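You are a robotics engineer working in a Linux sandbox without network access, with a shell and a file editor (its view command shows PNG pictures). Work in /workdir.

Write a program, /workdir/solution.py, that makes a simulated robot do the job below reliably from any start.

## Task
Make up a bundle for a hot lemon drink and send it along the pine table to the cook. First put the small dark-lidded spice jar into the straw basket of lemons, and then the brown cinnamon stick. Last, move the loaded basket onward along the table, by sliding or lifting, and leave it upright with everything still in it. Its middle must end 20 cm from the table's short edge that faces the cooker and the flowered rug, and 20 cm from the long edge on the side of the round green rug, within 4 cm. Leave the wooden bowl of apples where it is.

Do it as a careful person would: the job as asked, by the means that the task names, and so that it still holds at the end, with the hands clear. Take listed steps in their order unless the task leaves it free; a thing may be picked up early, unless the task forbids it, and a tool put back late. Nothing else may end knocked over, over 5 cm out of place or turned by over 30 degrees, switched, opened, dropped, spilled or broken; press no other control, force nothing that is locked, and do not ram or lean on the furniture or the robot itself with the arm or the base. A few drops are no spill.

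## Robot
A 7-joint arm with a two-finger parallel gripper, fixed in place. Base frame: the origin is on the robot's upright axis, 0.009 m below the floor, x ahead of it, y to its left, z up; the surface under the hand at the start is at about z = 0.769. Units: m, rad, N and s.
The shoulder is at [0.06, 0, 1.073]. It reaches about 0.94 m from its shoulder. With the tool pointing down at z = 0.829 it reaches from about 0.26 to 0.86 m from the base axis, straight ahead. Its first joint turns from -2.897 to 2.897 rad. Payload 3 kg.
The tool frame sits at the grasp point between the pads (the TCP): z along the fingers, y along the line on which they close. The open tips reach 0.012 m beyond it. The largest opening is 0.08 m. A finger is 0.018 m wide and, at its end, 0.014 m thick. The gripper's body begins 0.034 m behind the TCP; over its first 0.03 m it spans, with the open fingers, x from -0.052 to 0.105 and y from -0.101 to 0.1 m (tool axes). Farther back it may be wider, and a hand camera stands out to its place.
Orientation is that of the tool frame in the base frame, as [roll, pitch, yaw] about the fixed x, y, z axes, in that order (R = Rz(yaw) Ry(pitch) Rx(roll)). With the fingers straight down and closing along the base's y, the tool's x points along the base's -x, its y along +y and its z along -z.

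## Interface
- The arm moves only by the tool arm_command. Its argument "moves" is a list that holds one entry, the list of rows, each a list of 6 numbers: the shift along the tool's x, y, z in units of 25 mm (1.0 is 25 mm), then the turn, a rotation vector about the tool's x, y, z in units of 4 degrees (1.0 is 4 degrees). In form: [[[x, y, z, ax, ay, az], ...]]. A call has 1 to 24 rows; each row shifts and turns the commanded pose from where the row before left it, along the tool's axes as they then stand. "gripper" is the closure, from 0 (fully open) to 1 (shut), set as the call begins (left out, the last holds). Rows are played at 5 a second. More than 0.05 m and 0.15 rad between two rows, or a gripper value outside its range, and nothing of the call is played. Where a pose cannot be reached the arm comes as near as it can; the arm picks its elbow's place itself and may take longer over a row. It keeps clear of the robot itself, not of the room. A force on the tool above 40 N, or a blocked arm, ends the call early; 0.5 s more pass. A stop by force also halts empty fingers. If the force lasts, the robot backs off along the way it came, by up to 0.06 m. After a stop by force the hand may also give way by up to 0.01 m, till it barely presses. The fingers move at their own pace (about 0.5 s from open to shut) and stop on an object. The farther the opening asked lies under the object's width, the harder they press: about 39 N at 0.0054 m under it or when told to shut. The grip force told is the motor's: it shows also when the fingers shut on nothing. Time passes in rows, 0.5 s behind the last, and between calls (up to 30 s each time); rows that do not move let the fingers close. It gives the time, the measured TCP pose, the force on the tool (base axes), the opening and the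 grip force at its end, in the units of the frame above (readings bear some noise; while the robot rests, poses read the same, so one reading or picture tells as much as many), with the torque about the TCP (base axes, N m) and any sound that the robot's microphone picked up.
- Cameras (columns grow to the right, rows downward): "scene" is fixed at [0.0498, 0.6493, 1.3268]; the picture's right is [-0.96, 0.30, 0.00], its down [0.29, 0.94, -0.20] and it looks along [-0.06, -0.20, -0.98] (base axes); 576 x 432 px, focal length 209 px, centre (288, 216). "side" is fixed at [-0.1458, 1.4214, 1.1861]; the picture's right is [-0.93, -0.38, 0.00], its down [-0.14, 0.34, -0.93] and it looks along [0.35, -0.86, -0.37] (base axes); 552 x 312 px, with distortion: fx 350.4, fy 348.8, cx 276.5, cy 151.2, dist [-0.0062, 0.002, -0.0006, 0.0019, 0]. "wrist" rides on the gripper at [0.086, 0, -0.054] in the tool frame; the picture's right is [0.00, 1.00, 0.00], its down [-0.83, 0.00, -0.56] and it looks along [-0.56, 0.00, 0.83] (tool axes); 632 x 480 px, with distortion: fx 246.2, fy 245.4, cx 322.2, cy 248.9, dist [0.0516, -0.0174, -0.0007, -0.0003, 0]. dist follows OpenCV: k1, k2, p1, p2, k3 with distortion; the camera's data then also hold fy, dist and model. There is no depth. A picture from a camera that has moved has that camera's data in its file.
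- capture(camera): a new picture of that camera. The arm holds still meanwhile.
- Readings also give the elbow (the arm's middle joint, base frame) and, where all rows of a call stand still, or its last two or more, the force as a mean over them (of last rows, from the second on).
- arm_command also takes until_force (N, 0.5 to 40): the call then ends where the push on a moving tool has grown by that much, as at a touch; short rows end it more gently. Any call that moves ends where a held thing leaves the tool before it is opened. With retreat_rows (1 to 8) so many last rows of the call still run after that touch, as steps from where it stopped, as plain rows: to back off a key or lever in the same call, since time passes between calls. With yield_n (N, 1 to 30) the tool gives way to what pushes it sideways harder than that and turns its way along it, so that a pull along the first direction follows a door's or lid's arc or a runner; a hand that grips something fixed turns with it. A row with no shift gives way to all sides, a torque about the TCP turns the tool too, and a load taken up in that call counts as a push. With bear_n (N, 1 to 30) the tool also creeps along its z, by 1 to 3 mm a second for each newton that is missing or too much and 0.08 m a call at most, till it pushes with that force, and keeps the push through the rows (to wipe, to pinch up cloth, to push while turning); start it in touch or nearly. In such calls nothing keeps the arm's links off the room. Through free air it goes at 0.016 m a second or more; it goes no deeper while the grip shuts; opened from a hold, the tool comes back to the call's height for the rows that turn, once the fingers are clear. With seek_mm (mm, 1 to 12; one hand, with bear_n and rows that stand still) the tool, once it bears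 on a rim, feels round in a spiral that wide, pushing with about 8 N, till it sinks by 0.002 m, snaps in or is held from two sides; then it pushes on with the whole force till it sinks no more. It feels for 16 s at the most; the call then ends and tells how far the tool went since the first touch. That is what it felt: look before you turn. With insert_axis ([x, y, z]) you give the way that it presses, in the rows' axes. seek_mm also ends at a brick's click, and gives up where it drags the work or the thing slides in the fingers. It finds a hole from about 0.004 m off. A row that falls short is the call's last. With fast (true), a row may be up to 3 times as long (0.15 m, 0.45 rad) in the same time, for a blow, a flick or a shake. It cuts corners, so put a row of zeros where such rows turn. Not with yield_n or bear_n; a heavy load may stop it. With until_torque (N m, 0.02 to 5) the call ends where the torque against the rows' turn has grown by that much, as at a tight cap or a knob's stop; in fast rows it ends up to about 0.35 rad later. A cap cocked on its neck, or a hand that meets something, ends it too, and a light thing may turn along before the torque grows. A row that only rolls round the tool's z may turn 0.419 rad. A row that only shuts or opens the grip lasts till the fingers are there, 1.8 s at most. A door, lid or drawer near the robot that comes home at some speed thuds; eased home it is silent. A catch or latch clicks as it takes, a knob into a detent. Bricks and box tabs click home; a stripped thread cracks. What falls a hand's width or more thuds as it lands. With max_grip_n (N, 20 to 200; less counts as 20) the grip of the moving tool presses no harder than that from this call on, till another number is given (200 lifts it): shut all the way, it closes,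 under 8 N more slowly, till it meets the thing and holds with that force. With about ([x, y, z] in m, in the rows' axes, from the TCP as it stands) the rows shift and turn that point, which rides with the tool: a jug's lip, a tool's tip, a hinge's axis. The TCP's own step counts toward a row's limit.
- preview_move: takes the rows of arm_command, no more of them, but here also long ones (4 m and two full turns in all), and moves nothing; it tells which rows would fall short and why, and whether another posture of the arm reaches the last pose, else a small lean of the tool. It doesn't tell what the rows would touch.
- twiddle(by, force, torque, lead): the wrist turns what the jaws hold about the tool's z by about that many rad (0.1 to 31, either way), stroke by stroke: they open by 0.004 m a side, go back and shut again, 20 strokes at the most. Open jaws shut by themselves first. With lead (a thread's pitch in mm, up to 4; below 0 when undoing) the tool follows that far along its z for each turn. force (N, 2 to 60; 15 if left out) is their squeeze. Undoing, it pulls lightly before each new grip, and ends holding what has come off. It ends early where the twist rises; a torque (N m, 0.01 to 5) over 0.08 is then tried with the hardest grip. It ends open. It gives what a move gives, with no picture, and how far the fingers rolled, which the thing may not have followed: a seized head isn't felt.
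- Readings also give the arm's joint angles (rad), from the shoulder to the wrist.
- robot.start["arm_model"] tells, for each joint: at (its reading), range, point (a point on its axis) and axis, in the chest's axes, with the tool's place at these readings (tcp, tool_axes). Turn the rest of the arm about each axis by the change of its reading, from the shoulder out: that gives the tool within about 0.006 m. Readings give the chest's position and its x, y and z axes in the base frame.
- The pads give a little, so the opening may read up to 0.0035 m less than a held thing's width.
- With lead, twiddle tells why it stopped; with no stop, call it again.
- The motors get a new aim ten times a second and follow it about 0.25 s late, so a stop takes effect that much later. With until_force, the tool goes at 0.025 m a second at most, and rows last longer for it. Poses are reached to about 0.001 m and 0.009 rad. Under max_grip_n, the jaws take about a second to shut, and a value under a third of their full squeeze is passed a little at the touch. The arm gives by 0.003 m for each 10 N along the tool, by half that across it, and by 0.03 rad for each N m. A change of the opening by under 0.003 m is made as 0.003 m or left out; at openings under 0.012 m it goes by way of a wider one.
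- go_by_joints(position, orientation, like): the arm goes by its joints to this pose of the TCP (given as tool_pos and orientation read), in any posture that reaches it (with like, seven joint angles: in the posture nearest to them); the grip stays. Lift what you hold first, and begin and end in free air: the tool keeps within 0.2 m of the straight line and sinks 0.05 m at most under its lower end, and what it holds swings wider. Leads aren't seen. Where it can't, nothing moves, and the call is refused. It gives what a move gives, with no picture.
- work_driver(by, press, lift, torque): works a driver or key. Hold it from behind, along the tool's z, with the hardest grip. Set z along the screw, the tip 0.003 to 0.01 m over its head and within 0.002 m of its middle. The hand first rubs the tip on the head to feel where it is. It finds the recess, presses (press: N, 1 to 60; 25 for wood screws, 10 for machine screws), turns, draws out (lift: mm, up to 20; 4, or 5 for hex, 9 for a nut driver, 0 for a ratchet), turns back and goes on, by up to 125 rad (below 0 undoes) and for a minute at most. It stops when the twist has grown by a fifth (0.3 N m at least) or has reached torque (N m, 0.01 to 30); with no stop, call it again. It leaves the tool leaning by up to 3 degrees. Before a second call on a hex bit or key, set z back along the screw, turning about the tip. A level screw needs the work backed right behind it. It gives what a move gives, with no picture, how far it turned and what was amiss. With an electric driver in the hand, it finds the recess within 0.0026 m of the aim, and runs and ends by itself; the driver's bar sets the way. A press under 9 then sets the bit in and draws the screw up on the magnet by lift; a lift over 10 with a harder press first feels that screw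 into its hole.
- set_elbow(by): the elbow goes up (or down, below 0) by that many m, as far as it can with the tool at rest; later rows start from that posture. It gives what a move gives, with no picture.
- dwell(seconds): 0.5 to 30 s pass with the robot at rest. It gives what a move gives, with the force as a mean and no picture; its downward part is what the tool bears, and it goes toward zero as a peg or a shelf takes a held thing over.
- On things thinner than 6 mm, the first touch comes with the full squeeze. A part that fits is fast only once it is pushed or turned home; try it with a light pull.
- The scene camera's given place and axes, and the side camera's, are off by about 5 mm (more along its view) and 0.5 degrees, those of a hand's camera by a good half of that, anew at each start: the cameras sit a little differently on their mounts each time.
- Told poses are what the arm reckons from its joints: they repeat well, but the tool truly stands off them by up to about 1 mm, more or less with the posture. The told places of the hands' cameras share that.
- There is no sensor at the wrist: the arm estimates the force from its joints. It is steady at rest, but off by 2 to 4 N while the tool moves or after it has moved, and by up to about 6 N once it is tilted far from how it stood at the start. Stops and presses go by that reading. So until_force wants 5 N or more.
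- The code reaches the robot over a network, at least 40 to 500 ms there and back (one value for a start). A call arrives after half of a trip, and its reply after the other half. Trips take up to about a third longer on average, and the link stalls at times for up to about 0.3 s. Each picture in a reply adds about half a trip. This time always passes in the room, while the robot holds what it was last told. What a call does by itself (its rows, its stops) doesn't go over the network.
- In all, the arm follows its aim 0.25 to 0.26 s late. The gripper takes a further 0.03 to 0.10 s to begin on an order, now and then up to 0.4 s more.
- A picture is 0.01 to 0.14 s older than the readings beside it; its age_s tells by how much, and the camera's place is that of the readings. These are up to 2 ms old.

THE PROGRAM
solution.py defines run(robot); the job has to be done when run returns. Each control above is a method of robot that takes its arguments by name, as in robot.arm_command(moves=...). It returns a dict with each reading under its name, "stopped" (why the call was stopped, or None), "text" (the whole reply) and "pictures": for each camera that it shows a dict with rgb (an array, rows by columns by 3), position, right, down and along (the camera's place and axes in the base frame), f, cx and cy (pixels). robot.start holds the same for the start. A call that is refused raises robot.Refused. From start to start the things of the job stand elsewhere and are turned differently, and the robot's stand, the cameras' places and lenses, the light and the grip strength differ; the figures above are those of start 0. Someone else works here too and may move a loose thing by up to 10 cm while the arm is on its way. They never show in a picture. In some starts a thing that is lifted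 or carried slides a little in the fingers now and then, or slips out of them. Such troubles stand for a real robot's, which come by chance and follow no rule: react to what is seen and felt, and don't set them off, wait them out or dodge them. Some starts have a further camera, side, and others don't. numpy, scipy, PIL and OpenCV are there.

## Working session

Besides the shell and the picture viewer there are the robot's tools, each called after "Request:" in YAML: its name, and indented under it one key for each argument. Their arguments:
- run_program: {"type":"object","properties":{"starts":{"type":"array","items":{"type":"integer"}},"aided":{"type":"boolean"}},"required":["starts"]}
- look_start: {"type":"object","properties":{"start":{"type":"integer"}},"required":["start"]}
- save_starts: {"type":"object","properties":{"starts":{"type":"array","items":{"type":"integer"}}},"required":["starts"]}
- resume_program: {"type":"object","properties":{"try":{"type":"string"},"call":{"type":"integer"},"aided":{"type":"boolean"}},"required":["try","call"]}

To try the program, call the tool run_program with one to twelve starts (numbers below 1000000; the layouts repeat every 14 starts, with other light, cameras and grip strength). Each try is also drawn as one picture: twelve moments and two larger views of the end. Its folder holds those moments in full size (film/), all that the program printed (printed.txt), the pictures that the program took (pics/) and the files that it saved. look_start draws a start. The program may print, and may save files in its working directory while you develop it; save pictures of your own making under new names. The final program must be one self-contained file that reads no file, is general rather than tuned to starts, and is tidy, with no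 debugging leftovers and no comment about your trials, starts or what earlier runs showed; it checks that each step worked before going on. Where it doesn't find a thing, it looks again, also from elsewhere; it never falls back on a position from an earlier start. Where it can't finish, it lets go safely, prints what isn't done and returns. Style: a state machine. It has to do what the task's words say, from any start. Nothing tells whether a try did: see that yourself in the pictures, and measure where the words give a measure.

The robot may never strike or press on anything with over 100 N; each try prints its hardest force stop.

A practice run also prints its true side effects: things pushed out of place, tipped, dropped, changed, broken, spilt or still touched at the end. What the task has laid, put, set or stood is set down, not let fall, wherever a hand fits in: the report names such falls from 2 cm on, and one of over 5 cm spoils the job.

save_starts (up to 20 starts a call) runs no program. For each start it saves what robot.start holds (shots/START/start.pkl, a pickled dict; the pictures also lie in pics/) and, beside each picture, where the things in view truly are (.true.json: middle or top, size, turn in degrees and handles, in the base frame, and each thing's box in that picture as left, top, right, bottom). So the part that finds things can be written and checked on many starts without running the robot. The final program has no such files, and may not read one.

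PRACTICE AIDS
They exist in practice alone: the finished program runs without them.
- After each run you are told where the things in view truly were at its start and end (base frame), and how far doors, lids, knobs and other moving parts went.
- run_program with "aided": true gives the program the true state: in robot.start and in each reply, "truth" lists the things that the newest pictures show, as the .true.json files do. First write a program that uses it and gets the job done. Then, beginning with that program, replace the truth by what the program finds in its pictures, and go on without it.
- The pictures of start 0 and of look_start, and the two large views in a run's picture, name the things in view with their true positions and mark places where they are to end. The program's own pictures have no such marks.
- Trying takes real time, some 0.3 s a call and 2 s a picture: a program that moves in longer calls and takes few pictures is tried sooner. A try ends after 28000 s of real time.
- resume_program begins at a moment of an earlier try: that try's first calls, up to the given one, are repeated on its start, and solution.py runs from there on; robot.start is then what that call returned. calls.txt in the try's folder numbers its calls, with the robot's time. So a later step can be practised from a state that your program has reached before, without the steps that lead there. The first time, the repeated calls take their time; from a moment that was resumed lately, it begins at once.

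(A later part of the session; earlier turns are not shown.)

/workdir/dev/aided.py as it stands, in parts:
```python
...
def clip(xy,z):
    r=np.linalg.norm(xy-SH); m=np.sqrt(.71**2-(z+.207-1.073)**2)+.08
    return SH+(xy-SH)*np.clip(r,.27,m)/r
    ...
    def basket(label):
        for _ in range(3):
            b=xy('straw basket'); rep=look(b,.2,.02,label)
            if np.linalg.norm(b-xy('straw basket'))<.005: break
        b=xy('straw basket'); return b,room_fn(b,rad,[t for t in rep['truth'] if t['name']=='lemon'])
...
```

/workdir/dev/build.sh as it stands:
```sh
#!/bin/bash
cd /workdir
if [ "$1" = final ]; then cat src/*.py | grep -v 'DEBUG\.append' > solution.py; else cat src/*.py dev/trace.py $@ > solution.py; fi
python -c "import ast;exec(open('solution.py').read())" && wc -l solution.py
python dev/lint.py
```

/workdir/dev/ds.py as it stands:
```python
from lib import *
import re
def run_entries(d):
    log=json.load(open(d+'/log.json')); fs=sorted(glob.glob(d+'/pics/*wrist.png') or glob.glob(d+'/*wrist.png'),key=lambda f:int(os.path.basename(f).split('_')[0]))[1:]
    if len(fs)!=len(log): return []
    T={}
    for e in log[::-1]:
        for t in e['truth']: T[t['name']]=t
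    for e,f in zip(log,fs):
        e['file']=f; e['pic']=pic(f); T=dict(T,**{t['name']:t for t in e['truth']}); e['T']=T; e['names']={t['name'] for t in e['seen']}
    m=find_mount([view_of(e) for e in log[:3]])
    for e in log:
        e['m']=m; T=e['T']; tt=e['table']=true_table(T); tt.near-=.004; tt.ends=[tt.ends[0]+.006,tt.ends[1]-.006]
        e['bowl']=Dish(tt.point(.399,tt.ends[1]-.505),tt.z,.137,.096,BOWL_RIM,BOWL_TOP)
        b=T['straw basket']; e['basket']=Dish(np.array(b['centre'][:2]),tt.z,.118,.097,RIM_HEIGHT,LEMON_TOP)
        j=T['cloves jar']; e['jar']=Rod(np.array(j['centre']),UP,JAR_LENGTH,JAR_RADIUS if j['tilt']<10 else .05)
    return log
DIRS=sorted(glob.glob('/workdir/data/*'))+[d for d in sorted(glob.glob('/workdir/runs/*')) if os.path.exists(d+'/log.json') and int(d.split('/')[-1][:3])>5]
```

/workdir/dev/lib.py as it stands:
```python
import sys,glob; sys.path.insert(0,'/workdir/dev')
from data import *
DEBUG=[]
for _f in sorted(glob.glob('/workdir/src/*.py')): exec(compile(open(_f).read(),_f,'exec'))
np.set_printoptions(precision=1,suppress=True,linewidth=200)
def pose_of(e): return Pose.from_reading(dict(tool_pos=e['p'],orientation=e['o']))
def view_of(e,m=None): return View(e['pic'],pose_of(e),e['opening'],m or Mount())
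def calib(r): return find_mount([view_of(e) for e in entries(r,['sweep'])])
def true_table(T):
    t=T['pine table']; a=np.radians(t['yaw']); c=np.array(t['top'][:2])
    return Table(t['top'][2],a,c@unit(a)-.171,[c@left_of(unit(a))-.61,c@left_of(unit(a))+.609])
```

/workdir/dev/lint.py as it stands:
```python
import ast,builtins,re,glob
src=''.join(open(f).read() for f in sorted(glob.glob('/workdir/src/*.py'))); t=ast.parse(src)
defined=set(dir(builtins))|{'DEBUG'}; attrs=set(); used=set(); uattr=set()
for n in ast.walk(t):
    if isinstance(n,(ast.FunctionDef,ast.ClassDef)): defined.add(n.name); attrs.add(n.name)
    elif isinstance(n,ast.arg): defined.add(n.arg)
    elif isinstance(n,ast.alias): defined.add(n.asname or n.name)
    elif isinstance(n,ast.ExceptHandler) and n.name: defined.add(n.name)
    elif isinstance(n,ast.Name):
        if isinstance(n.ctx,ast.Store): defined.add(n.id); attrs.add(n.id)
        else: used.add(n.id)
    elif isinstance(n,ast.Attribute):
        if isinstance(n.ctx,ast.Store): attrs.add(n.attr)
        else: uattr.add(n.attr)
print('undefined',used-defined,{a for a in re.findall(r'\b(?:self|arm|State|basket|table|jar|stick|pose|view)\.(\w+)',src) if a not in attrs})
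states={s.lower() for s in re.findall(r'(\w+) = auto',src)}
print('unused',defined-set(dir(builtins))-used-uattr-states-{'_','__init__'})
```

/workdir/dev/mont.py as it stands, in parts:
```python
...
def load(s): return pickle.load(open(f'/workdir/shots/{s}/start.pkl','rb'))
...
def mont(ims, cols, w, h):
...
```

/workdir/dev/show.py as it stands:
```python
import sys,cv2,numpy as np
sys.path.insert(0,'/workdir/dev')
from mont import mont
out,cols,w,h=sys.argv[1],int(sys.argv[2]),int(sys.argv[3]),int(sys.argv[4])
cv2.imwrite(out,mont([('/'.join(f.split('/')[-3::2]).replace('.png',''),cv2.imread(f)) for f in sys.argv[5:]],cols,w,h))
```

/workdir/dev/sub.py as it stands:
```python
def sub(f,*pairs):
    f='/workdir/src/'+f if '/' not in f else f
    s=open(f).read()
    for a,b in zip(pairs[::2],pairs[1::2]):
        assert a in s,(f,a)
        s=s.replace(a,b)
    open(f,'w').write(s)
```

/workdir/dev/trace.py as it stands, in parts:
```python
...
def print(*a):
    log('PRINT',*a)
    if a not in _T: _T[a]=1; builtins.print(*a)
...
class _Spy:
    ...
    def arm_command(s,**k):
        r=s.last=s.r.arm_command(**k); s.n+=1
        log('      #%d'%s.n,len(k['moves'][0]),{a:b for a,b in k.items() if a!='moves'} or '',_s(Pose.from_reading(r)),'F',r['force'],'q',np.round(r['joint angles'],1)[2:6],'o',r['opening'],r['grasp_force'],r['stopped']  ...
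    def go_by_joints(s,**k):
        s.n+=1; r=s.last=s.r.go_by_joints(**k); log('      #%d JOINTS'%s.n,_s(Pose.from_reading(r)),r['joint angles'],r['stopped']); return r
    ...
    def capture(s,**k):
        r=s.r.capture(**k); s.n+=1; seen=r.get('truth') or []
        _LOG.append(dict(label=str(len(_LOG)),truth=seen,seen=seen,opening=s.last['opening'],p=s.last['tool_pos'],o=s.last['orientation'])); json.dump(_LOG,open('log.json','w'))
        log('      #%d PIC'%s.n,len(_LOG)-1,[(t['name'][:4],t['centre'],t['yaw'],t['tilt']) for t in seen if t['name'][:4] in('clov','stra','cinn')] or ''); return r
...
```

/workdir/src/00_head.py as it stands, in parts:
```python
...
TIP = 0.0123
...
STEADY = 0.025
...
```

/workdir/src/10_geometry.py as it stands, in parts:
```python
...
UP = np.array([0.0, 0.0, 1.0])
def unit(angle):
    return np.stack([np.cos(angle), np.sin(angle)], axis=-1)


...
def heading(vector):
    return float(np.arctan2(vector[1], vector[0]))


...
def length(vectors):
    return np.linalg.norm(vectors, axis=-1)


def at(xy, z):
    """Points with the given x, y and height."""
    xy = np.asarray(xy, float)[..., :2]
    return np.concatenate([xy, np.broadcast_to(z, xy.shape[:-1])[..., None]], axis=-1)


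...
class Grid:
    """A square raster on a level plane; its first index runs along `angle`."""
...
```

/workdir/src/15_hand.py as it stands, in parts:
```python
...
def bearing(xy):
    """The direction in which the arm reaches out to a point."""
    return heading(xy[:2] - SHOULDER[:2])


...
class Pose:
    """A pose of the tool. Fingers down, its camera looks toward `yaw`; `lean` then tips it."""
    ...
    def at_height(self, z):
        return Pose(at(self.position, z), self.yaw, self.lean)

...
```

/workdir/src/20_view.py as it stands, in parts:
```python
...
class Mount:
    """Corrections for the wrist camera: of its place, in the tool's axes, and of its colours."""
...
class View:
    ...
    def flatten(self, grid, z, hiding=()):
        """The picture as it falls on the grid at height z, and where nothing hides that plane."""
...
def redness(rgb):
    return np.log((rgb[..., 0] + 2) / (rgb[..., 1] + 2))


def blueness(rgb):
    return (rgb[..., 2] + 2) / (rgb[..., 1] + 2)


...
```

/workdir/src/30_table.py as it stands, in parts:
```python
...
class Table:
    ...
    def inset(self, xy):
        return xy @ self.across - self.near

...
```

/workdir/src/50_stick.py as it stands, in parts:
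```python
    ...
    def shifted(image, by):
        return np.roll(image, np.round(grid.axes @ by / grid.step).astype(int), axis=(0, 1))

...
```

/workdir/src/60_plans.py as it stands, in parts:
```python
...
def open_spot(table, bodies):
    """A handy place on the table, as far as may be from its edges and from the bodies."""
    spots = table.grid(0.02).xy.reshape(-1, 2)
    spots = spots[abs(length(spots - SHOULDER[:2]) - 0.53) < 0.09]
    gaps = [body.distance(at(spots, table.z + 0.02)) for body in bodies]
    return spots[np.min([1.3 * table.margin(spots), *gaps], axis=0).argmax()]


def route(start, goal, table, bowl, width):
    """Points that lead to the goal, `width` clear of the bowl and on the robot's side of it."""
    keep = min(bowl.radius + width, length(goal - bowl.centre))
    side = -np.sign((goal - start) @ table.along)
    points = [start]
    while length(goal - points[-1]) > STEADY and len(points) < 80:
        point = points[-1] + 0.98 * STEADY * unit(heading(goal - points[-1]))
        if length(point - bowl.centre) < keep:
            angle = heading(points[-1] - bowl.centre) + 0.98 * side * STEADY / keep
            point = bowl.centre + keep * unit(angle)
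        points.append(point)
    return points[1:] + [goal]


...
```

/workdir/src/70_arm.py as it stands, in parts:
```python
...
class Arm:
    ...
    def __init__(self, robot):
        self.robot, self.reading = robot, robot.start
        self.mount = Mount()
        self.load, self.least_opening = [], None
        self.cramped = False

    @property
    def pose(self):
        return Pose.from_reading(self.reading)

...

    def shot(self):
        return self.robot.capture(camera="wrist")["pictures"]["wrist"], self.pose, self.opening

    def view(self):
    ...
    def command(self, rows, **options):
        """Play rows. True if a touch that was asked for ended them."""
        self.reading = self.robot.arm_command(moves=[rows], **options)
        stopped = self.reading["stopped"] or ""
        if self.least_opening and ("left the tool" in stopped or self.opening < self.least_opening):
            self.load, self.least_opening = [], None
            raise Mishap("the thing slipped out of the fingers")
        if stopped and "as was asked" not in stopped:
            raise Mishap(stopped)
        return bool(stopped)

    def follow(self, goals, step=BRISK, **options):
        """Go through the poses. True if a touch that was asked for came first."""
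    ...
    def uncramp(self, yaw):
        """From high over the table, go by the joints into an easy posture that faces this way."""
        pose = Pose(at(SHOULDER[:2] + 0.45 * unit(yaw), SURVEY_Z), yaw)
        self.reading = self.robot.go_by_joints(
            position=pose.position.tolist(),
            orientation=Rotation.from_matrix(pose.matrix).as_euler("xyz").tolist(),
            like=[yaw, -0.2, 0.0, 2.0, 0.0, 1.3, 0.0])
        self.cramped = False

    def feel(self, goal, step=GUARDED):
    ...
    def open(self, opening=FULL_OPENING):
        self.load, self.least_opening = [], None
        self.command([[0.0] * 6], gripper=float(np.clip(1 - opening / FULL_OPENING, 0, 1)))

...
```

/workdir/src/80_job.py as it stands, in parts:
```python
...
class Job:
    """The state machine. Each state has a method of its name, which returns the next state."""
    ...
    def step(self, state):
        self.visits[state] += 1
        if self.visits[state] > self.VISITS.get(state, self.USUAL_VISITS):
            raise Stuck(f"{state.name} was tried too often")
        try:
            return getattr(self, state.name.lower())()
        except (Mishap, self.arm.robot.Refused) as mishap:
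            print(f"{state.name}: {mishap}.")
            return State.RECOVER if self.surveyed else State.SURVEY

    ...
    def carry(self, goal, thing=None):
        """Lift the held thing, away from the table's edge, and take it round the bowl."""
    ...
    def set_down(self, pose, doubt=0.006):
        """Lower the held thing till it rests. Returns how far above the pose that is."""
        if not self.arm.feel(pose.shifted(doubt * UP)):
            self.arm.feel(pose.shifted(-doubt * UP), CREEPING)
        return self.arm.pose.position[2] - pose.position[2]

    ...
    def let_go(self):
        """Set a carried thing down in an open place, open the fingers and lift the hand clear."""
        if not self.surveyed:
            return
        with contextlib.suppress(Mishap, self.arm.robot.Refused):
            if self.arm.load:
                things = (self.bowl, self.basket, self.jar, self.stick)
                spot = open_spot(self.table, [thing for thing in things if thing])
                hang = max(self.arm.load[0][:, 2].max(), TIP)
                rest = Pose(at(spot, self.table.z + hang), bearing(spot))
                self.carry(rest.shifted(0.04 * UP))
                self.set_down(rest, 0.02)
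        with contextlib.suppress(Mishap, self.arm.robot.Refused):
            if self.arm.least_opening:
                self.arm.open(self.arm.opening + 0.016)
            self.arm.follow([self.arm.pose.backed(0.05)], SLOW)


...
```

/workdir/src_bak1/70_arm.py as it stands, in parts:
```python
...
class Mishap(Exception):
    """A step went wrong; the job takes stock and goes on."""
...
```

```bash
cd /workdir/dev && cat > troute.py <<'E'
from ds import *
rng=np.random.default_rng(0); bad=0; n=0; worst=0; edge=1
for d in ('021_start130','020_start131','020_start134'):
    e=run_entries('/workdir/runs/'+d)[12]; tt=e['table']; bowl=e['bowl']; b=e['basket']
    for i in range(3000):
        s=tt.point(rng.uniform(.08,.45),rng.uniform(tt.ends[0]+.05,tt.ends[1]-.1)); g=b.centre+rng.uniform(-.07,.07,2)
        if length(s-bowl.centre)<.15: continue
        if i%3==0: s,g=g,s
        P=np.array([s,*route(s,g,tt,bowl,.13)]); L=length(np.diff(P,axis=0)).sum(); n+=1
        bad+=tt.inset(P).max()>max(tt.inset(s),tt.inset(g))+.05; worst=max(worst,L-1.7*length(s-g)); edge=min(edge,tt.inset(P).min())
print(n,bad,worst,edge)
E
python troute.py; python - <<'E'
from sub import sub
sub('60_plans.py','''    keep = min(bowl.radius + width, length(goal - bowl.centre))
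    side = -np.sign((goal - start) @ table.along)
    points = [start]
    while length(goal - points[-1]) > STEADY and len(points) < 80:
        point = points[-1] + 0.98 * STEADY * unit(heading(goal - points[-1]))
        if length(point - bowl.centre) < keep:
            angle = heading(points[-1] - bowl.centre) + 0.98 * side * STEADY / keep
            point = bowl.centre + keep * unit(angle)
        points.append(point)
''','''
    def from_far_side(point):
        return (heading(point - bowl.centre) - table.angle) % (2 * np.pi)

    keep, step = min(bowl.radius + width, length(goal - bowl.centre)), 0.98 * STEADY
    points = [start]
    while length(goal - points[-1]) > STEADY and len(points) < 80:
        point = points[-1] + step * unit(heading(goal - points[-1]))
        if length(point - bowl.centre) < keep:
            angle = from_far_side(points[-1])
            angle += np.clip(from_far_side(goal) - angle, -step / keep, step / keep)
            point = bowl.centre + keep * unit(table.angle + angle)
        points.append(point)
''')
sub('80_job.py','''        with contextlib.suppress(Mishap, self.arm.robot.Refused):
            if self.arm.load:
                things = (self.bowl, self.basket, self.jar, self.stick)
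                spot = open_spot(self.table, [thing for thing in things if thing])
                hang = max(self.arm.load[0][:, 2].max(), TIP)
                rest = Pose(at(spot, self.table.z + hang), bearing(spot))
                self.carry(rest.shifted(0.04 * UP))
                self.set_down(rest, 0.02)
        with contextlib.suppress(Mishap, self.arm.robot.Refused):
            if self.arm.least_opening:''','''        if self.arm.load:
            things = (self.bowl, self.basket, self.jar, self.stick)
            spot = open_spot(self.table, [thing for thing in things if thing])
            z = self.table.z + max(self.arm.load[0][:, 2].max(), TIP)
            with contextlib.suppress(Mishap):
                self.carry(Pose(at(spot, z + 0.06), bearing(spot)))
            with contextlib.suppress(Mishap):
                if self.arm.load:
                    self.set_down(self.arm.pose.at_height(z), 0.02)
        with contextlib.suppress(Mishap):
            if self.arm.least_opening:''',
'except (Mishap, self.arm.robot.Refused) as mishap:','except Mishap as mishap:')
sub('70_arm.py','''    def shot(self):
        return self.robot.capture(camera="wrist")["pictures"]["wrist"], self.pose, self.opening
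''','''    def call(self, control, **arguments):
        try:
            return control(**arguments)
        except self.robot.Refused as refusal:
            raise Mishap(f"the robot refused ({refusal})") from refusal

    def shot(self):
        reply = self.call(self.robot.capture, camera="wrist")
        return reply["pictures"]["wrist"], self.pose, self.opening
''','self.robot.arm_command(moves=[rows], **options)','self.call(self.robot.arm_command, moves=[rows], **options)',
'''        self.reading = self.robot.go_by_joints(
            position=pose.position.tolist(),''','''        self.cramped = False
        self.reading = self.call(
            self.robot.go_by_joints, position=pose.position.tolist(),''','''0.0, 1.3, 0.0])
        self.cramped = False
''','''0.0, 1.3, 0.0])
''')
E
python troute.py
```

```text
7804 172 1.5818290327475308 0.08000846002894729
7804 0 0.3470764483580753 0.08000846002894729
```

```bash
cd /workdir/dev && cat > stage_nook.py <<'E'

# ---- staging: drop each thing once near the vessels, to exercise standing up and raking
_stow=Job.stow; _done={}
def _stow2(self,thing,pose,opening):
    name='jar' if thing is self.jar else 'stick'
    if name not in _done:
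        rng=np.random.default_rng(int(abs(self.arm.robot.start['tool_pos'][0])*1e4)+len(name))
        if rng.random()<0.5: way=unit(self.table.angle+np.pi+rng.uniform(-.5,.7)); xy=self.bowl.centre+(self.bowl.radius+rng.uniform(.05,.09))*way
        else: way=unit(self.table.angle+np.pi+rng.uniform(-.5,.7)); xy=self.basket.centre+(self.basket.radius+rng.uniform(.04,.08))*way
        p=Pose(at(xy,self.table.z+.16),heading(-way)+rng.uniform(-1,1)); self.carry(p,thing)
        if name=='jar': self.arm.follow([Pose(p.position+.01*UP,p.yaw,.45*unit(rng.uniform(0,6.3)))])
        _done[name]=1; print('STAGED drop',name)
        self.arm.open(0.07); self.arm.command([[0.]*6]*4)
        raise Mishap('staged')
    return _stow(self,thing,pose,opening)
Job.stow=_stow2
E
cd .. && dev/build.sh dev/stage_nook.py
```

```text
1721 solution.py
undefined set() set()
unused set()
```

Request:
run_program:
  starts: [139,140,141,142,143,144,145,146]
  aided: true

```text
start 139: the program ran to its end; ended at 280 s after 184 calls; force stops 0; side effects: none; picture: runs/022_start139/film.png
truly, at the start (base frame, m): cloves jar middle [0.226, 0.445, 0.811], turned 48.0 degrees; straw basket middle [0.62, 0.519, 0.794], turned 45.0 degrees; cinnamon quill middle [0.479, 0.375, 0.775], turned 129.0 degrees; pine table top [0.315, 0.454, 0.769], turned 45.0 degrees; lemon middle [0.563, 0.488, 0.799], turned -96.0 degrees; lemon middle [0.632, 0.457, 0.799], turned -24.0 degrees
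truly, at the end (base frame, m): cloves jar middle [0.06, 0.758, 0.816], turned -34.0 degrees; straw basket middle [0.052, 0.756, 0.794], turned 45.0 degrees; cinnamon quill middle [0.014, 0.723, 0.78], turned 158.0 degrees; pine table top [0.315, 0.454, 0.769], turned 45.0 degrees; lemon middle [-0.016, 0.748, 0.799], turned -129.0 degrees; lemon middle [0.064, 0.695, 0.799], turned -24.0 degrees; lemon middle [0.006, 0.802, 0.8], turned -167.0 degrees; lemon middle [0.115, 0.749, 0.801], turned 48.0 degrees; lemon middle [0.078, 0.814, 0.799], turned 120.0 degrees; red apple middle [0.357, 0.679, 0.836], turned -175.0 degrees; teak fruit bowl middle [0.408, 0.683, 0.813], turned 45.0 degrees; red apple middle [0.429, 0.728, 0.836], turned 65.0 degrees
STAGED drop jar
STOW_JAR: staged.
STAGED drop stick
STOW_STICK: staged.
The jar and the stick are in the basket, which stands 0.1 cm from the cook's place.

start 140: the program ran to its end; ended at 291 s after 182 calls; force stops 0; side effects: none; picture: runs/022_start140/film.png
truly, at the start (base frame, m): cloves jar middle [0.349, 0.284, 0.812], turned 106.0 degrees; straw basket middle [0.554, 0.555, 0.796], turned 45.0 degrees; cinnamon quill middle [0.038, 0.572, 0.775], turned -116.0 degrees; pine table top [0.25, 0.489, 0.769], turned 45.0 degrees
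truly, at the end (base frame, m): cloves jar middle [-0.02, 0.792, 0.817], turned 158.0 degrees; straw basket middle [-0.016, 0.791, 0.796], turned 45.0 degrees; cinnamon quill middle [0.018, 0.747, 0.78], turned -118.0 degrees; pine table top [0.25, 0.489, 0.769], turned 45.0 degrees; lemon middle [-0.076, 0.76, 0.801], turned -96.0 degrees; lemon middle [-0.015, 0.722, 0.801], turned -48.0 degrees; lemon middle [-0.066, 0.837, 0.802], turned -168.0 degrees; lemon middle [0.051, 0.791, 0.803], turned 52.0 degrees; lemon middle [0.011, 0.852, 0.801], turned 120.0 degrees; red apple middle [0.29, 0.714, 0.836], turned -175.0 degrees; teak fruit bowl middle [0.341, 0.718, 0.813], turned 45.0 degrees; red apple middle [0.362, 0.763, 0.836], turned 65.0 degrees
STAGED drop jar
STOW_JAR: staged.
STAGED drop stick
STOW_STICK: staged.
The jar and the stick are in the basket, which stands 0.1 cm from the cook's place.

start 141: the program ran to its end; ended at 570 s after 359 calls; force stops 0; side effects: none; picture: runs/022_start141/film.png
truly, at the start (base frame, m): cloves jar middle [0.409, 0.405, 0.797], turned 40.0 degrees; straw basket middle [0.596, 0.534, 0.781], turned 45.0 degrees; cinnamon quill middle [0.164, 0.495, 0.761], turned 131.0 degrees; pine table top [0.292, 0.47, 0.755], turned 45.0 degrees; red apple middle [0.334, 0.695, 0.822], turned -175.0 degrees
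truly, at the end (base frame, m): cloves jar middle [0.596, 0.176, 0.777], turned 112.0 degrees; straw basket middle [0.596, 0.534, 0.781], turned 44.0 degrees; cinnamon quill middle [0.164, 0.495, 0.761], turned 131.0 degrees; pine table top [0.292, 0.47, 0.755], turned 45.0 degrees; lemon middle [0.549, 0.578, 0.787], turned -169.0 degrees; lemon middle [0.538, 0.503, 0.786], turned -97.0 degrees; lemon middle [0.587, 0.465, 0.786], turned -60.0 degrees; lemon middle [0.624, 0.592, 0.786], turned 119.0 degrees; lemon middle [0.662, 0.528, 0.788], turned 55.0 degrees; red apple middle [0.42, 0.664, 0.824], turned -45.0 degrees; red apple middle [0.406, 0.744, 0.822], turned 65.0 degrees; teak fruit bowl middle [0.385, 0.699, 0.799], turned 45.0 degrees; red apple middle [0.334, 0.695, 0.822], turned -175.0 degrees
STAGED drop jar
STOW_JAR: staged.
Stopped, as FIND_JAR was tried too often. Not done: putting the jar into the basket; putting the stick into the basket; moving the basket to the cook.

start 142: the program ran to its end; ended at 174 s after 144 calls; force stops 0; side effects: cloves jar was dropped, not set down; cloves jar was let fall 12 cm into its place; picture: runs/022_start142/film.png
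truly, at the start (base frame, m): cloves jar middle [0.419, 0.454, 0.809], turned -102.0 degrees; straw basket middle [0.576, 0.577, 0.792], turned 49.0 degrees; cinnamon quill middle [0.369, 0.324, 0.772], turned -15.0 degrees; pine table top [0.278, 0.489, 0.766], turned 49.0 degrees
truly, at the end (base frame, m): cloves jar middle [0.394, 0.549, 0.788], turned -163.0 degrees; straw basket middle [0.576, 0.577, 0.792], turned 49.0 degrees; cinnamon quill middle [0.369, 0.324, 0.772], turned -15.0 degrees; pine table top [0.278, 0.489, 0.766], turned 49.0 degrees; red apple middle [0.302, 0.717, 0.833], turned -171.0 degrees
STAGED drop jar
STOW_JAR: staged.
Stopped, as the jar is nowhere to be seen. Not done: putting the jar into the basket; putting the stick into the basket; moving the basket to the cook.

start 143: the program ran to its end; ended at 404 s after 294 calls; force stops 0; side effects: none; picture: runs/022_start143/film.png
truly, at the start (base frame, m): cloves jar middle [0.58, 0.233, 0.799], turned 18.0 degrees; straw basket middle [0.566, 0.552, 0.781], turned 47.0 degrees; cinnamon quill middle [0.135, 0.406, 0.762], turned 147.0 degrees; pine table top [0.265, 0.473, 0.756], turned 47.0 degrees
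truly, at the end (base frame, m): cloves jar middle [-0.003, 0.765, 0.803], turned 69.0 degrees; straw basket middle [-0.01, 0.761, 0.781], turned 69.0 degrees; cinnamon quill middle [-0.032, 0.708, 0.765], turned 3.0 degrees; pine table top [0.265, 0.473, 0.756], turned 47.0 degrees; lemon middle [-0.065, 0.722, 0.786], turned -104.0 degrees; lemon middle [-0.069, 0.78, 0.787], turned -144.0 degrees; lemon middle [-0.008, 0.822, 0.786], turned 144.0 degrees; lemon middle [0.037, 0.715, 0.787], turned 15.0 degrees; lemon middle [0.052, 0.777, 0.788], turned 72.0 degrees; red apple middle [0.296, 0.699, 0.823], turned -173.0 degrees; teak fruit bowl middle [0.346, 0.706, 0.8], turned 47.0 degrees; red apple middle [0.365, 0.752, 0.823], turned 67.0 degrees
STAGED drop jar
STOW_JAR: staged.
STOW_STICK: the thing slipped out of the fingers.
STAGED drop stick
STOW_STICK: staged.
The jar and the stick are in the basket, which stands 0.6 cm from the cook's place.

start 144: the program ran to its end; ended at 284 s after 188 calls; force stops 0; side effects: none; picture: runs/022_start144/film.png
truly, at the start (base frame, m): cloves jar middle [0.205, 0.317, 0.798], turned 121.0 degrees; straw basket middle [0.573, 0.487, 0.782], turned 44.0 degrees; cinnamon quill middle [0.241, 0.371, 0.762], turned -114.0 degrees; pine table top [0.268, 0.425, 0.756], turned 44.0 degrees; red apple middle [0.312, 0.65, 0.822], turned -176.0 degrees; red apple middle [0.397, 0.617, 0.824], turned -46.0 degrees; teak fruit bowl middle [0.362, 0.653, 0.8], turned 44.0 degrees
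truly, at the end (base frame, m): cloves jar middle [0.001, 0.734, 0.803], turned 91.0 degrees; straw basket middle [0.005, 0.732, 0.782], turned 45.0 degrees; cinnamon quill middle [0.038, 0.686, 0.766], turned -116.0 degrees; pine table top [0.268, 0.425, 0.756], turned 44.0 degrees; lemon middle [-0.056, 0.7, 0.787], turned -96.0 degrees; lemon middle [0.006, 0.661, 0.788], turned -43.0 degrees; lemon middle [-0.046, 0.778, 0.789], turned -168.0 degrees; lemon middle [0.073, 0.734, 0.79], turned 60.0 degrees; lemon middle [0.032, 0.794, 0.788], turned 120.0 degrees; red apple middle [0.312, 0.65, 0.822], turned -176.0 degrees; teak fruit bowl middle [0.362, 0.653, 0.8], turned 44.0 degrees; red apple middle [0.384, 0.698, 0.822], turned 64.0 degrees
STAGED drop jar
STOW_JAR: staged.
STAGED drop stick
STOW_STICK: staged.
The jar and the stick are in the basket, which stands 0.3 cm from the cook's place.

start 145: the program ran to its end; ended at 359 s after 200 calls; force stops 0; side effects: none; picture: runs/022_start145/film.png
truly, at the start (base frame, m): cloves jar middle [0.616, -0.104, 0.795], turned -22.0 degrees; straw basket middle [0.814, 0.095, 0.779], turned 7.0 degrees; cinnamon quill middle [0.555, 0.291, 0.759], turned 100.0 degrees; pine table top [0.533, 0.23, 0.752], turned 7.0 degrees; lemon middle [0.746, 0.106, 0.784], turned -134.0 degrees; lemon middle [0.783, 0.034, 0.785], turned -62.0 degrees; red apple middle [0.753, 0.305, 0.821], turned -83.0 degrees; lemon middle [0.803, 0.161, 0.786], turned 154.0 degrees
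truly, at the end (base frame, m): cloves jar middle [0.53, 0.651, 0.8], turned -62.0 degrees; straw basket middle [0.523, 0.638, 0.779], turned 0.0 degrees; cinnamon quill middle [0.506, 0.584, 0.763], turned 3.0 degrees; pine table top [0.533, 0.23, 0.752], turned 7.0 degrees; lemon middle [0.457, 0.659, 0.784], turned -141.0 degrees; lemon middle [0.465, 0.594, 0.785], turned -109.0 degrees; lemon middle [0.52, 0.707, 0.786], turned 147.0 degrees; lemon middle [0.568, 0.589, 0.787], turned 10.0 degrees; lemon middle [0.586, 0.663, 0.785], turned 75.0 degrees; red apple middle [0.704, 0.382, 0.819], turned 147.0 degrees; teak fruit bowl middle [0.747, 0.354, 0.796], turned 7.0 degrees; red apple middle [0.791, 0.377, 0.819], turned 27.0 degrees
STAGED drop jar
STOW_JAR: staged.
STAGED drop stick
STOW_STICK: staged.
The jar and the stick are in the basket, which stands 1.2 cm from the cook's place.

start 146: the program ran to its end; ended at 323 s after 211 calls; force stops 0; side effects: none; picture: runs/022_start146/film.png
truly, at the start (base frame, m): cloves jar middle [0.45, -0.196, 0.811], turned 50.0 degrees; straw basket middle [0.727, -0.003, 0.794], turned -1.0 degrees; cinnamon quill middle [0.461, 0.016, 0.775], turned 130.0 degrees; pine table top [0.467, 0.167, 0.768], turned -1.0 degrees; red apple middle [0.656, 0.296, 0.835], turned 139.0 degrees; red apple middle [0.695, 0.213, 0.837], turned -91.0 degrees; teak fruit bowl middle [0.695, 0.263, 0.813], turned -1.0 degrees
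truly, at the end (base frame, m): cloves jar middle [0.491, 0.567, 0.816], turned -131.0 degrees; straw basket middle [0.483, 0.57, 0.794], turned 7.0 degrees; cinnamon quill middle [0.433, 0.569, 0.779], turned 121.0 degrees; pine table top [0.467, 0.167, 0.768], turned -1.0 degrees; lemon middle [0.424, 0.606, 0.799], turned -172.0 degrees; lemon middle [0.475, 0.635, 0.8], turned 153.0 degrees; lemon middle [0.454, 0.512, 0.8], turned -62.0 degrees; lemon middle [0.528, 0.524, 0.801], turned 10.0 degrees; lemon middle [0.539, 0.6, 0.799], turned 82.0 degrees; red apple middle [0.656, 0.296, 0.835], turned 139.0 degrees; teak fruit bowl middle [0.695, 0.263, 0.813], turned -1.0 degrees; red apple middle [0.742, 0.28, 0.835], turned 19.0 degrees
STAGED drop jar
STOW_JAR: staged.
STAGED drop stick
STOW_STICK: staged.
The jar and the stick are in the basket, which stands 1.3 cm from the cook's place.
```

```bash
cd /workdir && python dev/sum.py 022 | cut -c1-150; cut -c1-150 runs/022_start141/out.txt | sed -n '/STAGED/,$p' | sed -n '/STATE FIND_JAR/,$p' | grep -v "^      #.*Pose" | head -48 | sed "s/, ('stra.*//"; ls runs/022_start142/pics/*wrist.png | tail -42 | xargs -n1 basename | cut -c1-3 | tr '\n' ' '
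```

```text
022_start139 SG.R.R.jJ>!.jJ>.kK>!.kK>.B. dz [-2.0, -2.5] goal(-3,-12) basket(-1,-9) turn 0 bowl(0,0) clov foot 5 t0 cinn foot 2 t46 down ['-0.0009', '
022_start140 SG.R.R.jJ>!.jJ>.kK>!.kK>.B. dz [-2.0, -2.0] goal(-3,-8) basket(-4,-7) turn 0 bowl(0,0) clov foot 5 t0 cinn foot 5 t0 down ['-0.0001', '0.
022_start141 SG.R.R.jJjJ>!.jU.jU.jU.jU.jU.jU.jU.jU.jU.jU.j dz [0.0, -2.5] goal(-3,-10) basket(231,-579) turn -1 bowl(0,0) clov foot -2 t90 cinn foot 0
022_start142 SG.R.R.jJ>!.j dz [-1.0, -1.0] goal(-5,-4) basket(233,-576) turn 0 bowl(0,0) clov foot -6 t90 cinn foot 0 t0 down []
022_start143 SG.R.R.jJ>!.jJjJ>.kK>!.kK>!.kK>!.kK>.B.B.B.B. dz [-1.0, -3.0] goal(-3,-7) basket(-6,-11) turn 22 bowl(0,0) clov foot 5 t0 cinn foot 4 t90
022_start144 SG.R.R.jJ>!.jJ>.kK>!.kK>.B. dz [-1.0, -1.0] goal(-3,-6) basket(-5,-5) turn 1 bowl(0,0) clov foot 4 t0 cinn foot 2 t48 down ['0.001', '0.0
022_start145 SG.R.R.jJjJ>!.jJ>.kK>!.kK>.B. dz [-3.0, -1.5] goal(-2,0) basket(11,-3) turn -7 bowl(0,0) clov foot 5 t0 cinn foot 3 t135 down ['-0.0006',
022_start146 SG.R.R.jJ>!.jU.jJ>.kK>!.kK>.B. dz [-1.0, -2.0] goal(-10,-7) basket(-20,-6) turn 8 bowl(0,0) clov foot 5 t0 cinn foot 5 t0 down ['0.0037',
STATE FIND_JAR 153.1
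      #97 PIC 32 [('clov', [0.374, 0.45, 0.777], 69.0, 90)
      #99 PIC 33 [('clov', [0.374, 0.45, 0.777], 69.0, 90)
    find_jar Rod([0.3672 0.4427 0.7765] h158 t69 L0.085)  0.3s
      #101 PIC 34 [('clov', [0.374, 0.45, 0.777], 69.0, 90)
      #103 PIC 35 [('clov', [0.374, 0.45, 0.777], 69.0, 90)
    find_jar Rod([0.3695 0.4424 0.7855] h158 t86 L0.085)  0.3s
STATE STAND_JAR_UP 163.9
    reaches True  0.0s
    reachable [Pose([0.3695 0.4424 0.7895] y338 tw-123 l0), 0.076]  0.0s
    open_spot [0.5971 0.1817]  0.0s
      #107 PIC 36 [('clov', [0.374, 0.45, 0.777], 69.0, 90)
    jar_stays True [0.004782] 0.0s
    set_down 0.0108  0.0s
STATE TAKE_STOCK 199.5
      #122 PIC 37 [('clov', [0.595, 0.183, 0.777], 109.0, 90)
      #124 PIC 38 [('clov', [0.595, 0.183, 0.777], 109.0, 90)
    find_jar None  0.0s
    find_basket Dish([0.5978 0.5313] r0.120) [0.8246] 0.2s
    find_jar None  0.0s
    plan_jar [[0.5918 0.5393], 0.00183]  0.4s
STATE FIND_JAR 207.9
      #126 PIC 39 [('clov', [0.595, 0.183, 0.777], 109.0, 90)
      #128 PIC 40 [('clov', [0.595, 0.183, 0.777], 109.0, 90)
    find_jar Rod([0.6    0.1849 0.7817] h15 t90 L0.085)  0.1s
STATE STAND_JAR_UP 214.0
      preview would fall short: row 2, 3 (row 2: the arm is stretched; short by 0.004 m and 0.035 rad; another posture of the arm reaches the last pos
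    reaches False  0.0s
      preview would fall short: row 2, 3 (row 2: the arm is stretched; short by 0.004 m and 0.035 rad; another posture of the arm reaches the last pos
    reaches False  0.0s
    reaches True  0.0s
    reachable [Pose([0.6    0.1849 0.7857] y15 tw-49 l0), 0.076]  0.0s
    open_spot [0.5971 0.1817]  0.0s
      #134 PIC 41 [('clov', [0.595, 0.183, 0.777], 109.0, 90)
    jar_stays True [0.003304] 0.0s
    set_down 0.0075  0.0s
STATE TAKE_STOCK 242.0
      #148 PIC 42 [('clov', [0.589, 0.189, 0.777], 112.0, 90)
      #150 PIC 43 [('clov', [0.589, 0.189, 0.777], 112.0, 90)
    find_jar None  0.0s
    find_basket Dish([0.599 0.53 ] r0.120) [0.8282] 0.2s
    find_jar None  0.0s
    plan_jar [[0.591 0.54 ], 0.002721]  0.4s
STATE FIND_JAR 247.8
      #152 PIC 44 [('clov', [0.589, 0.189, 0.777], 112.0, 90)
      #154 PIC 45 [('clov', [0.589, 0.189, 0.777], 112.0, 90)
    find_jar Rod([0.5931 0.1929 0.7818] h15 t90 L0.085)  0.2s
STATE STAND_JAR_UP 254.6
044 048 057 059 064 072 075 077 079 083 098 100 103 105 107 109 112 114 116 118 121 123 125 127 130 132 134 136 138 141 143 145 147 149 152 154 156 158 160 163 165 167 
```

```bash
cd /workdir && python dev/show.py /tmp/a.png 4 400 304 $(for i in 103 105 109 116 118 121 130 132 134 136 138 141 143 145; do echo runs/022_start142/pics/${i}_wrist.png; done); cut -c1-150 runs/022_start142/out.txt | sed -n '/STAGED/,$p' | grep find_jar | tr '\n' ';'
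```

```text
    find_jar Rod([0.3702 0.5512 0.7948] h75 t90 L0.085)  0.1s;    find_jar Rod([0.3702 0.5512 0.7948] h75 t90 L0.085)  0.2s;    find_jar None  0.0s;    find_jar None  0.0s;    find_jar None  0.0s;    find_jar None  0.0s;    find_jar None  0.0s;    find_jar None  0.0s;    find_jar Rod([0.3906 0.5562 0.7786] h112 t52 L0.085)  0.4s;    find_jar None  0.0s;    find_jar Rod([0.3925 0.5504 0.7981] h112 t90 L0.085)  0.1s;    find_jar None  0.0s;    find_jar None  0.0s;    find_jar None  0.0s;    find_jar Rod([0.3939 0.5518 0.7919] h112 t69 L0.085)  0.3s;    find_jar None  0.0s;    find_jar None  0.0s;
```

View /tmp/a.png

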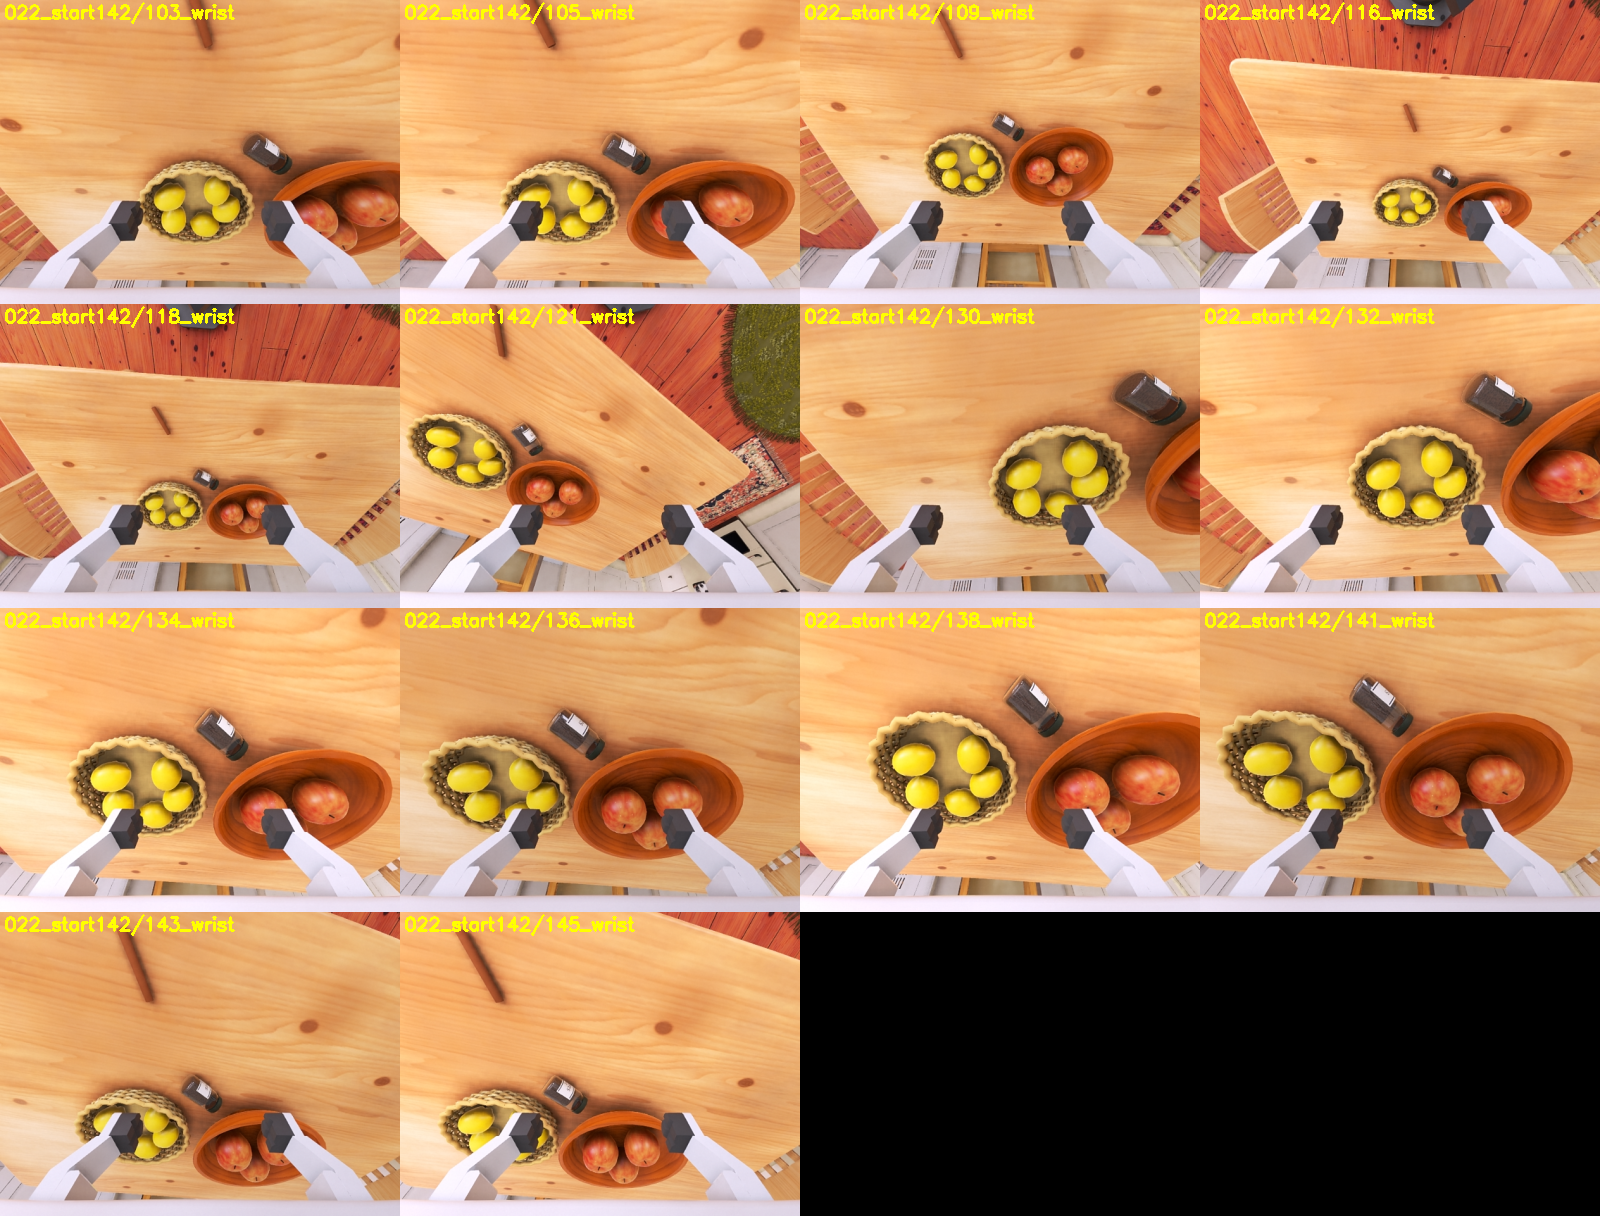

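```bash
cd /workdir/dev && cat > tj3.py <<'E'
from ds import *
import pickle
R=[]
for d in DIRS:
    if 'runs' not in d: continue
    try: E=run_entries(d)
    except Exception as x: continue
    n=Counter()
    for a,b in zip(E[9:],E[10:]):
        j=a['T']['cloves jar']; tt=a['table']; p=(np.array(a['p'])+b['p'])/2
        if 'cloves jar' not in a['names'] or j!=b['T']['cloves jar'] or a['opening']<.07 or b['opening']<.07: continue
        h=p[2]-tt.z
        if abs(length(np.array(a['p'])-b['p'])-.36*h)>.006 or abs(a['p'][2]-b['p'][2])>.004 or length(p[:2]-j['centre'][:2])>(.13 if h<.25 else .3): continue
        k=(round(j['tilt']/30),tuple(np.round(j['centre'],2)),h<.25,round(length(p[:2]-j['centre'][:2])/.06)); n[k]+=1
        if n[k]>(1 if j['tilt']<10 else 2): continue
        R.append(dict(E=[dict(file=e['file'],p=e['p'],o=e['o'],opening=e['opening']) for e in(a,b)],T=a['T'],m=(a['m'].offset,a['m'].gain),h=h,off=length(p[:2]-j['centre'][:2]),inb=length(a['basket'].centre-j['centre'][:2])<.11))
pickle.dump(R,open('/tmp/tj3.pkl','wb')); print(len(R),Counter((r['T']['cloves jar']['tilt']>10,r['inb'],r['h']<.25) for r in R))
E
python tj3.py; cat > tj4.py <<'E'
from ds import *
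import pickle
from mont import mont
R=pickle.load(open('/tmp/tj3.pkl','rb')); ims=[]; seen=set(); L=[]
for r in R:
    j=r['T']['cloves jar']; k=(r['E'][0]['file'].split('/')[3],r['inb'],j['tilt']>10)
    if r['h']>.25 or k in seen or r['off']>.08: continue
    seen.add(k); e=r['E'][0]; v=view_of(dict(e,pic=pic(e['file'])),Mount(*r['m']))
    if j['tilt']<10:
        q=v.flatten(Grid(j['centre'],.008,.001),j['centre'][2]+.042)[0].mean((0,1)); L.append([redness(q)*100,blueness(q)*100,q[1]]); continue
    rgb,_=v.flatten(Grid(j['centre'],.08,.0008),j['centre'][2])
    g=lambda x,a,b:np.dstack([np.clip((x-a)/(b-a)*255,0,255)]*3).astype(np.uint8)
    ims+=[(k[0],np.clip(rgb,0,255).astype(np.uint8)),('',g(redness(rgb),-.3,.6)),('',g(blueness(rgb),.4,1.1))]
print(np.percentile(L,[0,2,10,50,90,98,100],axis=0))
cv2.imwrite('/tmp/a.png',mont(ims,9,170,170)[...,::-1])
E
python tj4.py
```

```text
534 Counter({(False, np.True_, np.True_): 198, (False, np.False_, np.True_): 148, (False, np.True_, np.False_): 94, (False, np.False_, np.False_): 29, (True, np.False_, np.True_): 28, (True, np.True_, np.True_): 19, (True, np.False_, np.False_): 12, (True, np.True_, np.False_): 6})
[[-32.   78.4  51.5]
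 [-27.6  79.5  53.3]
 [-26.8  81.4  57.2]
 [-23.1  83.3  64.7]
 [-20.3  85.5  72.9]
 [-19.3  86.6  79.9]
 [-18.4  87.3  84.1]]
```

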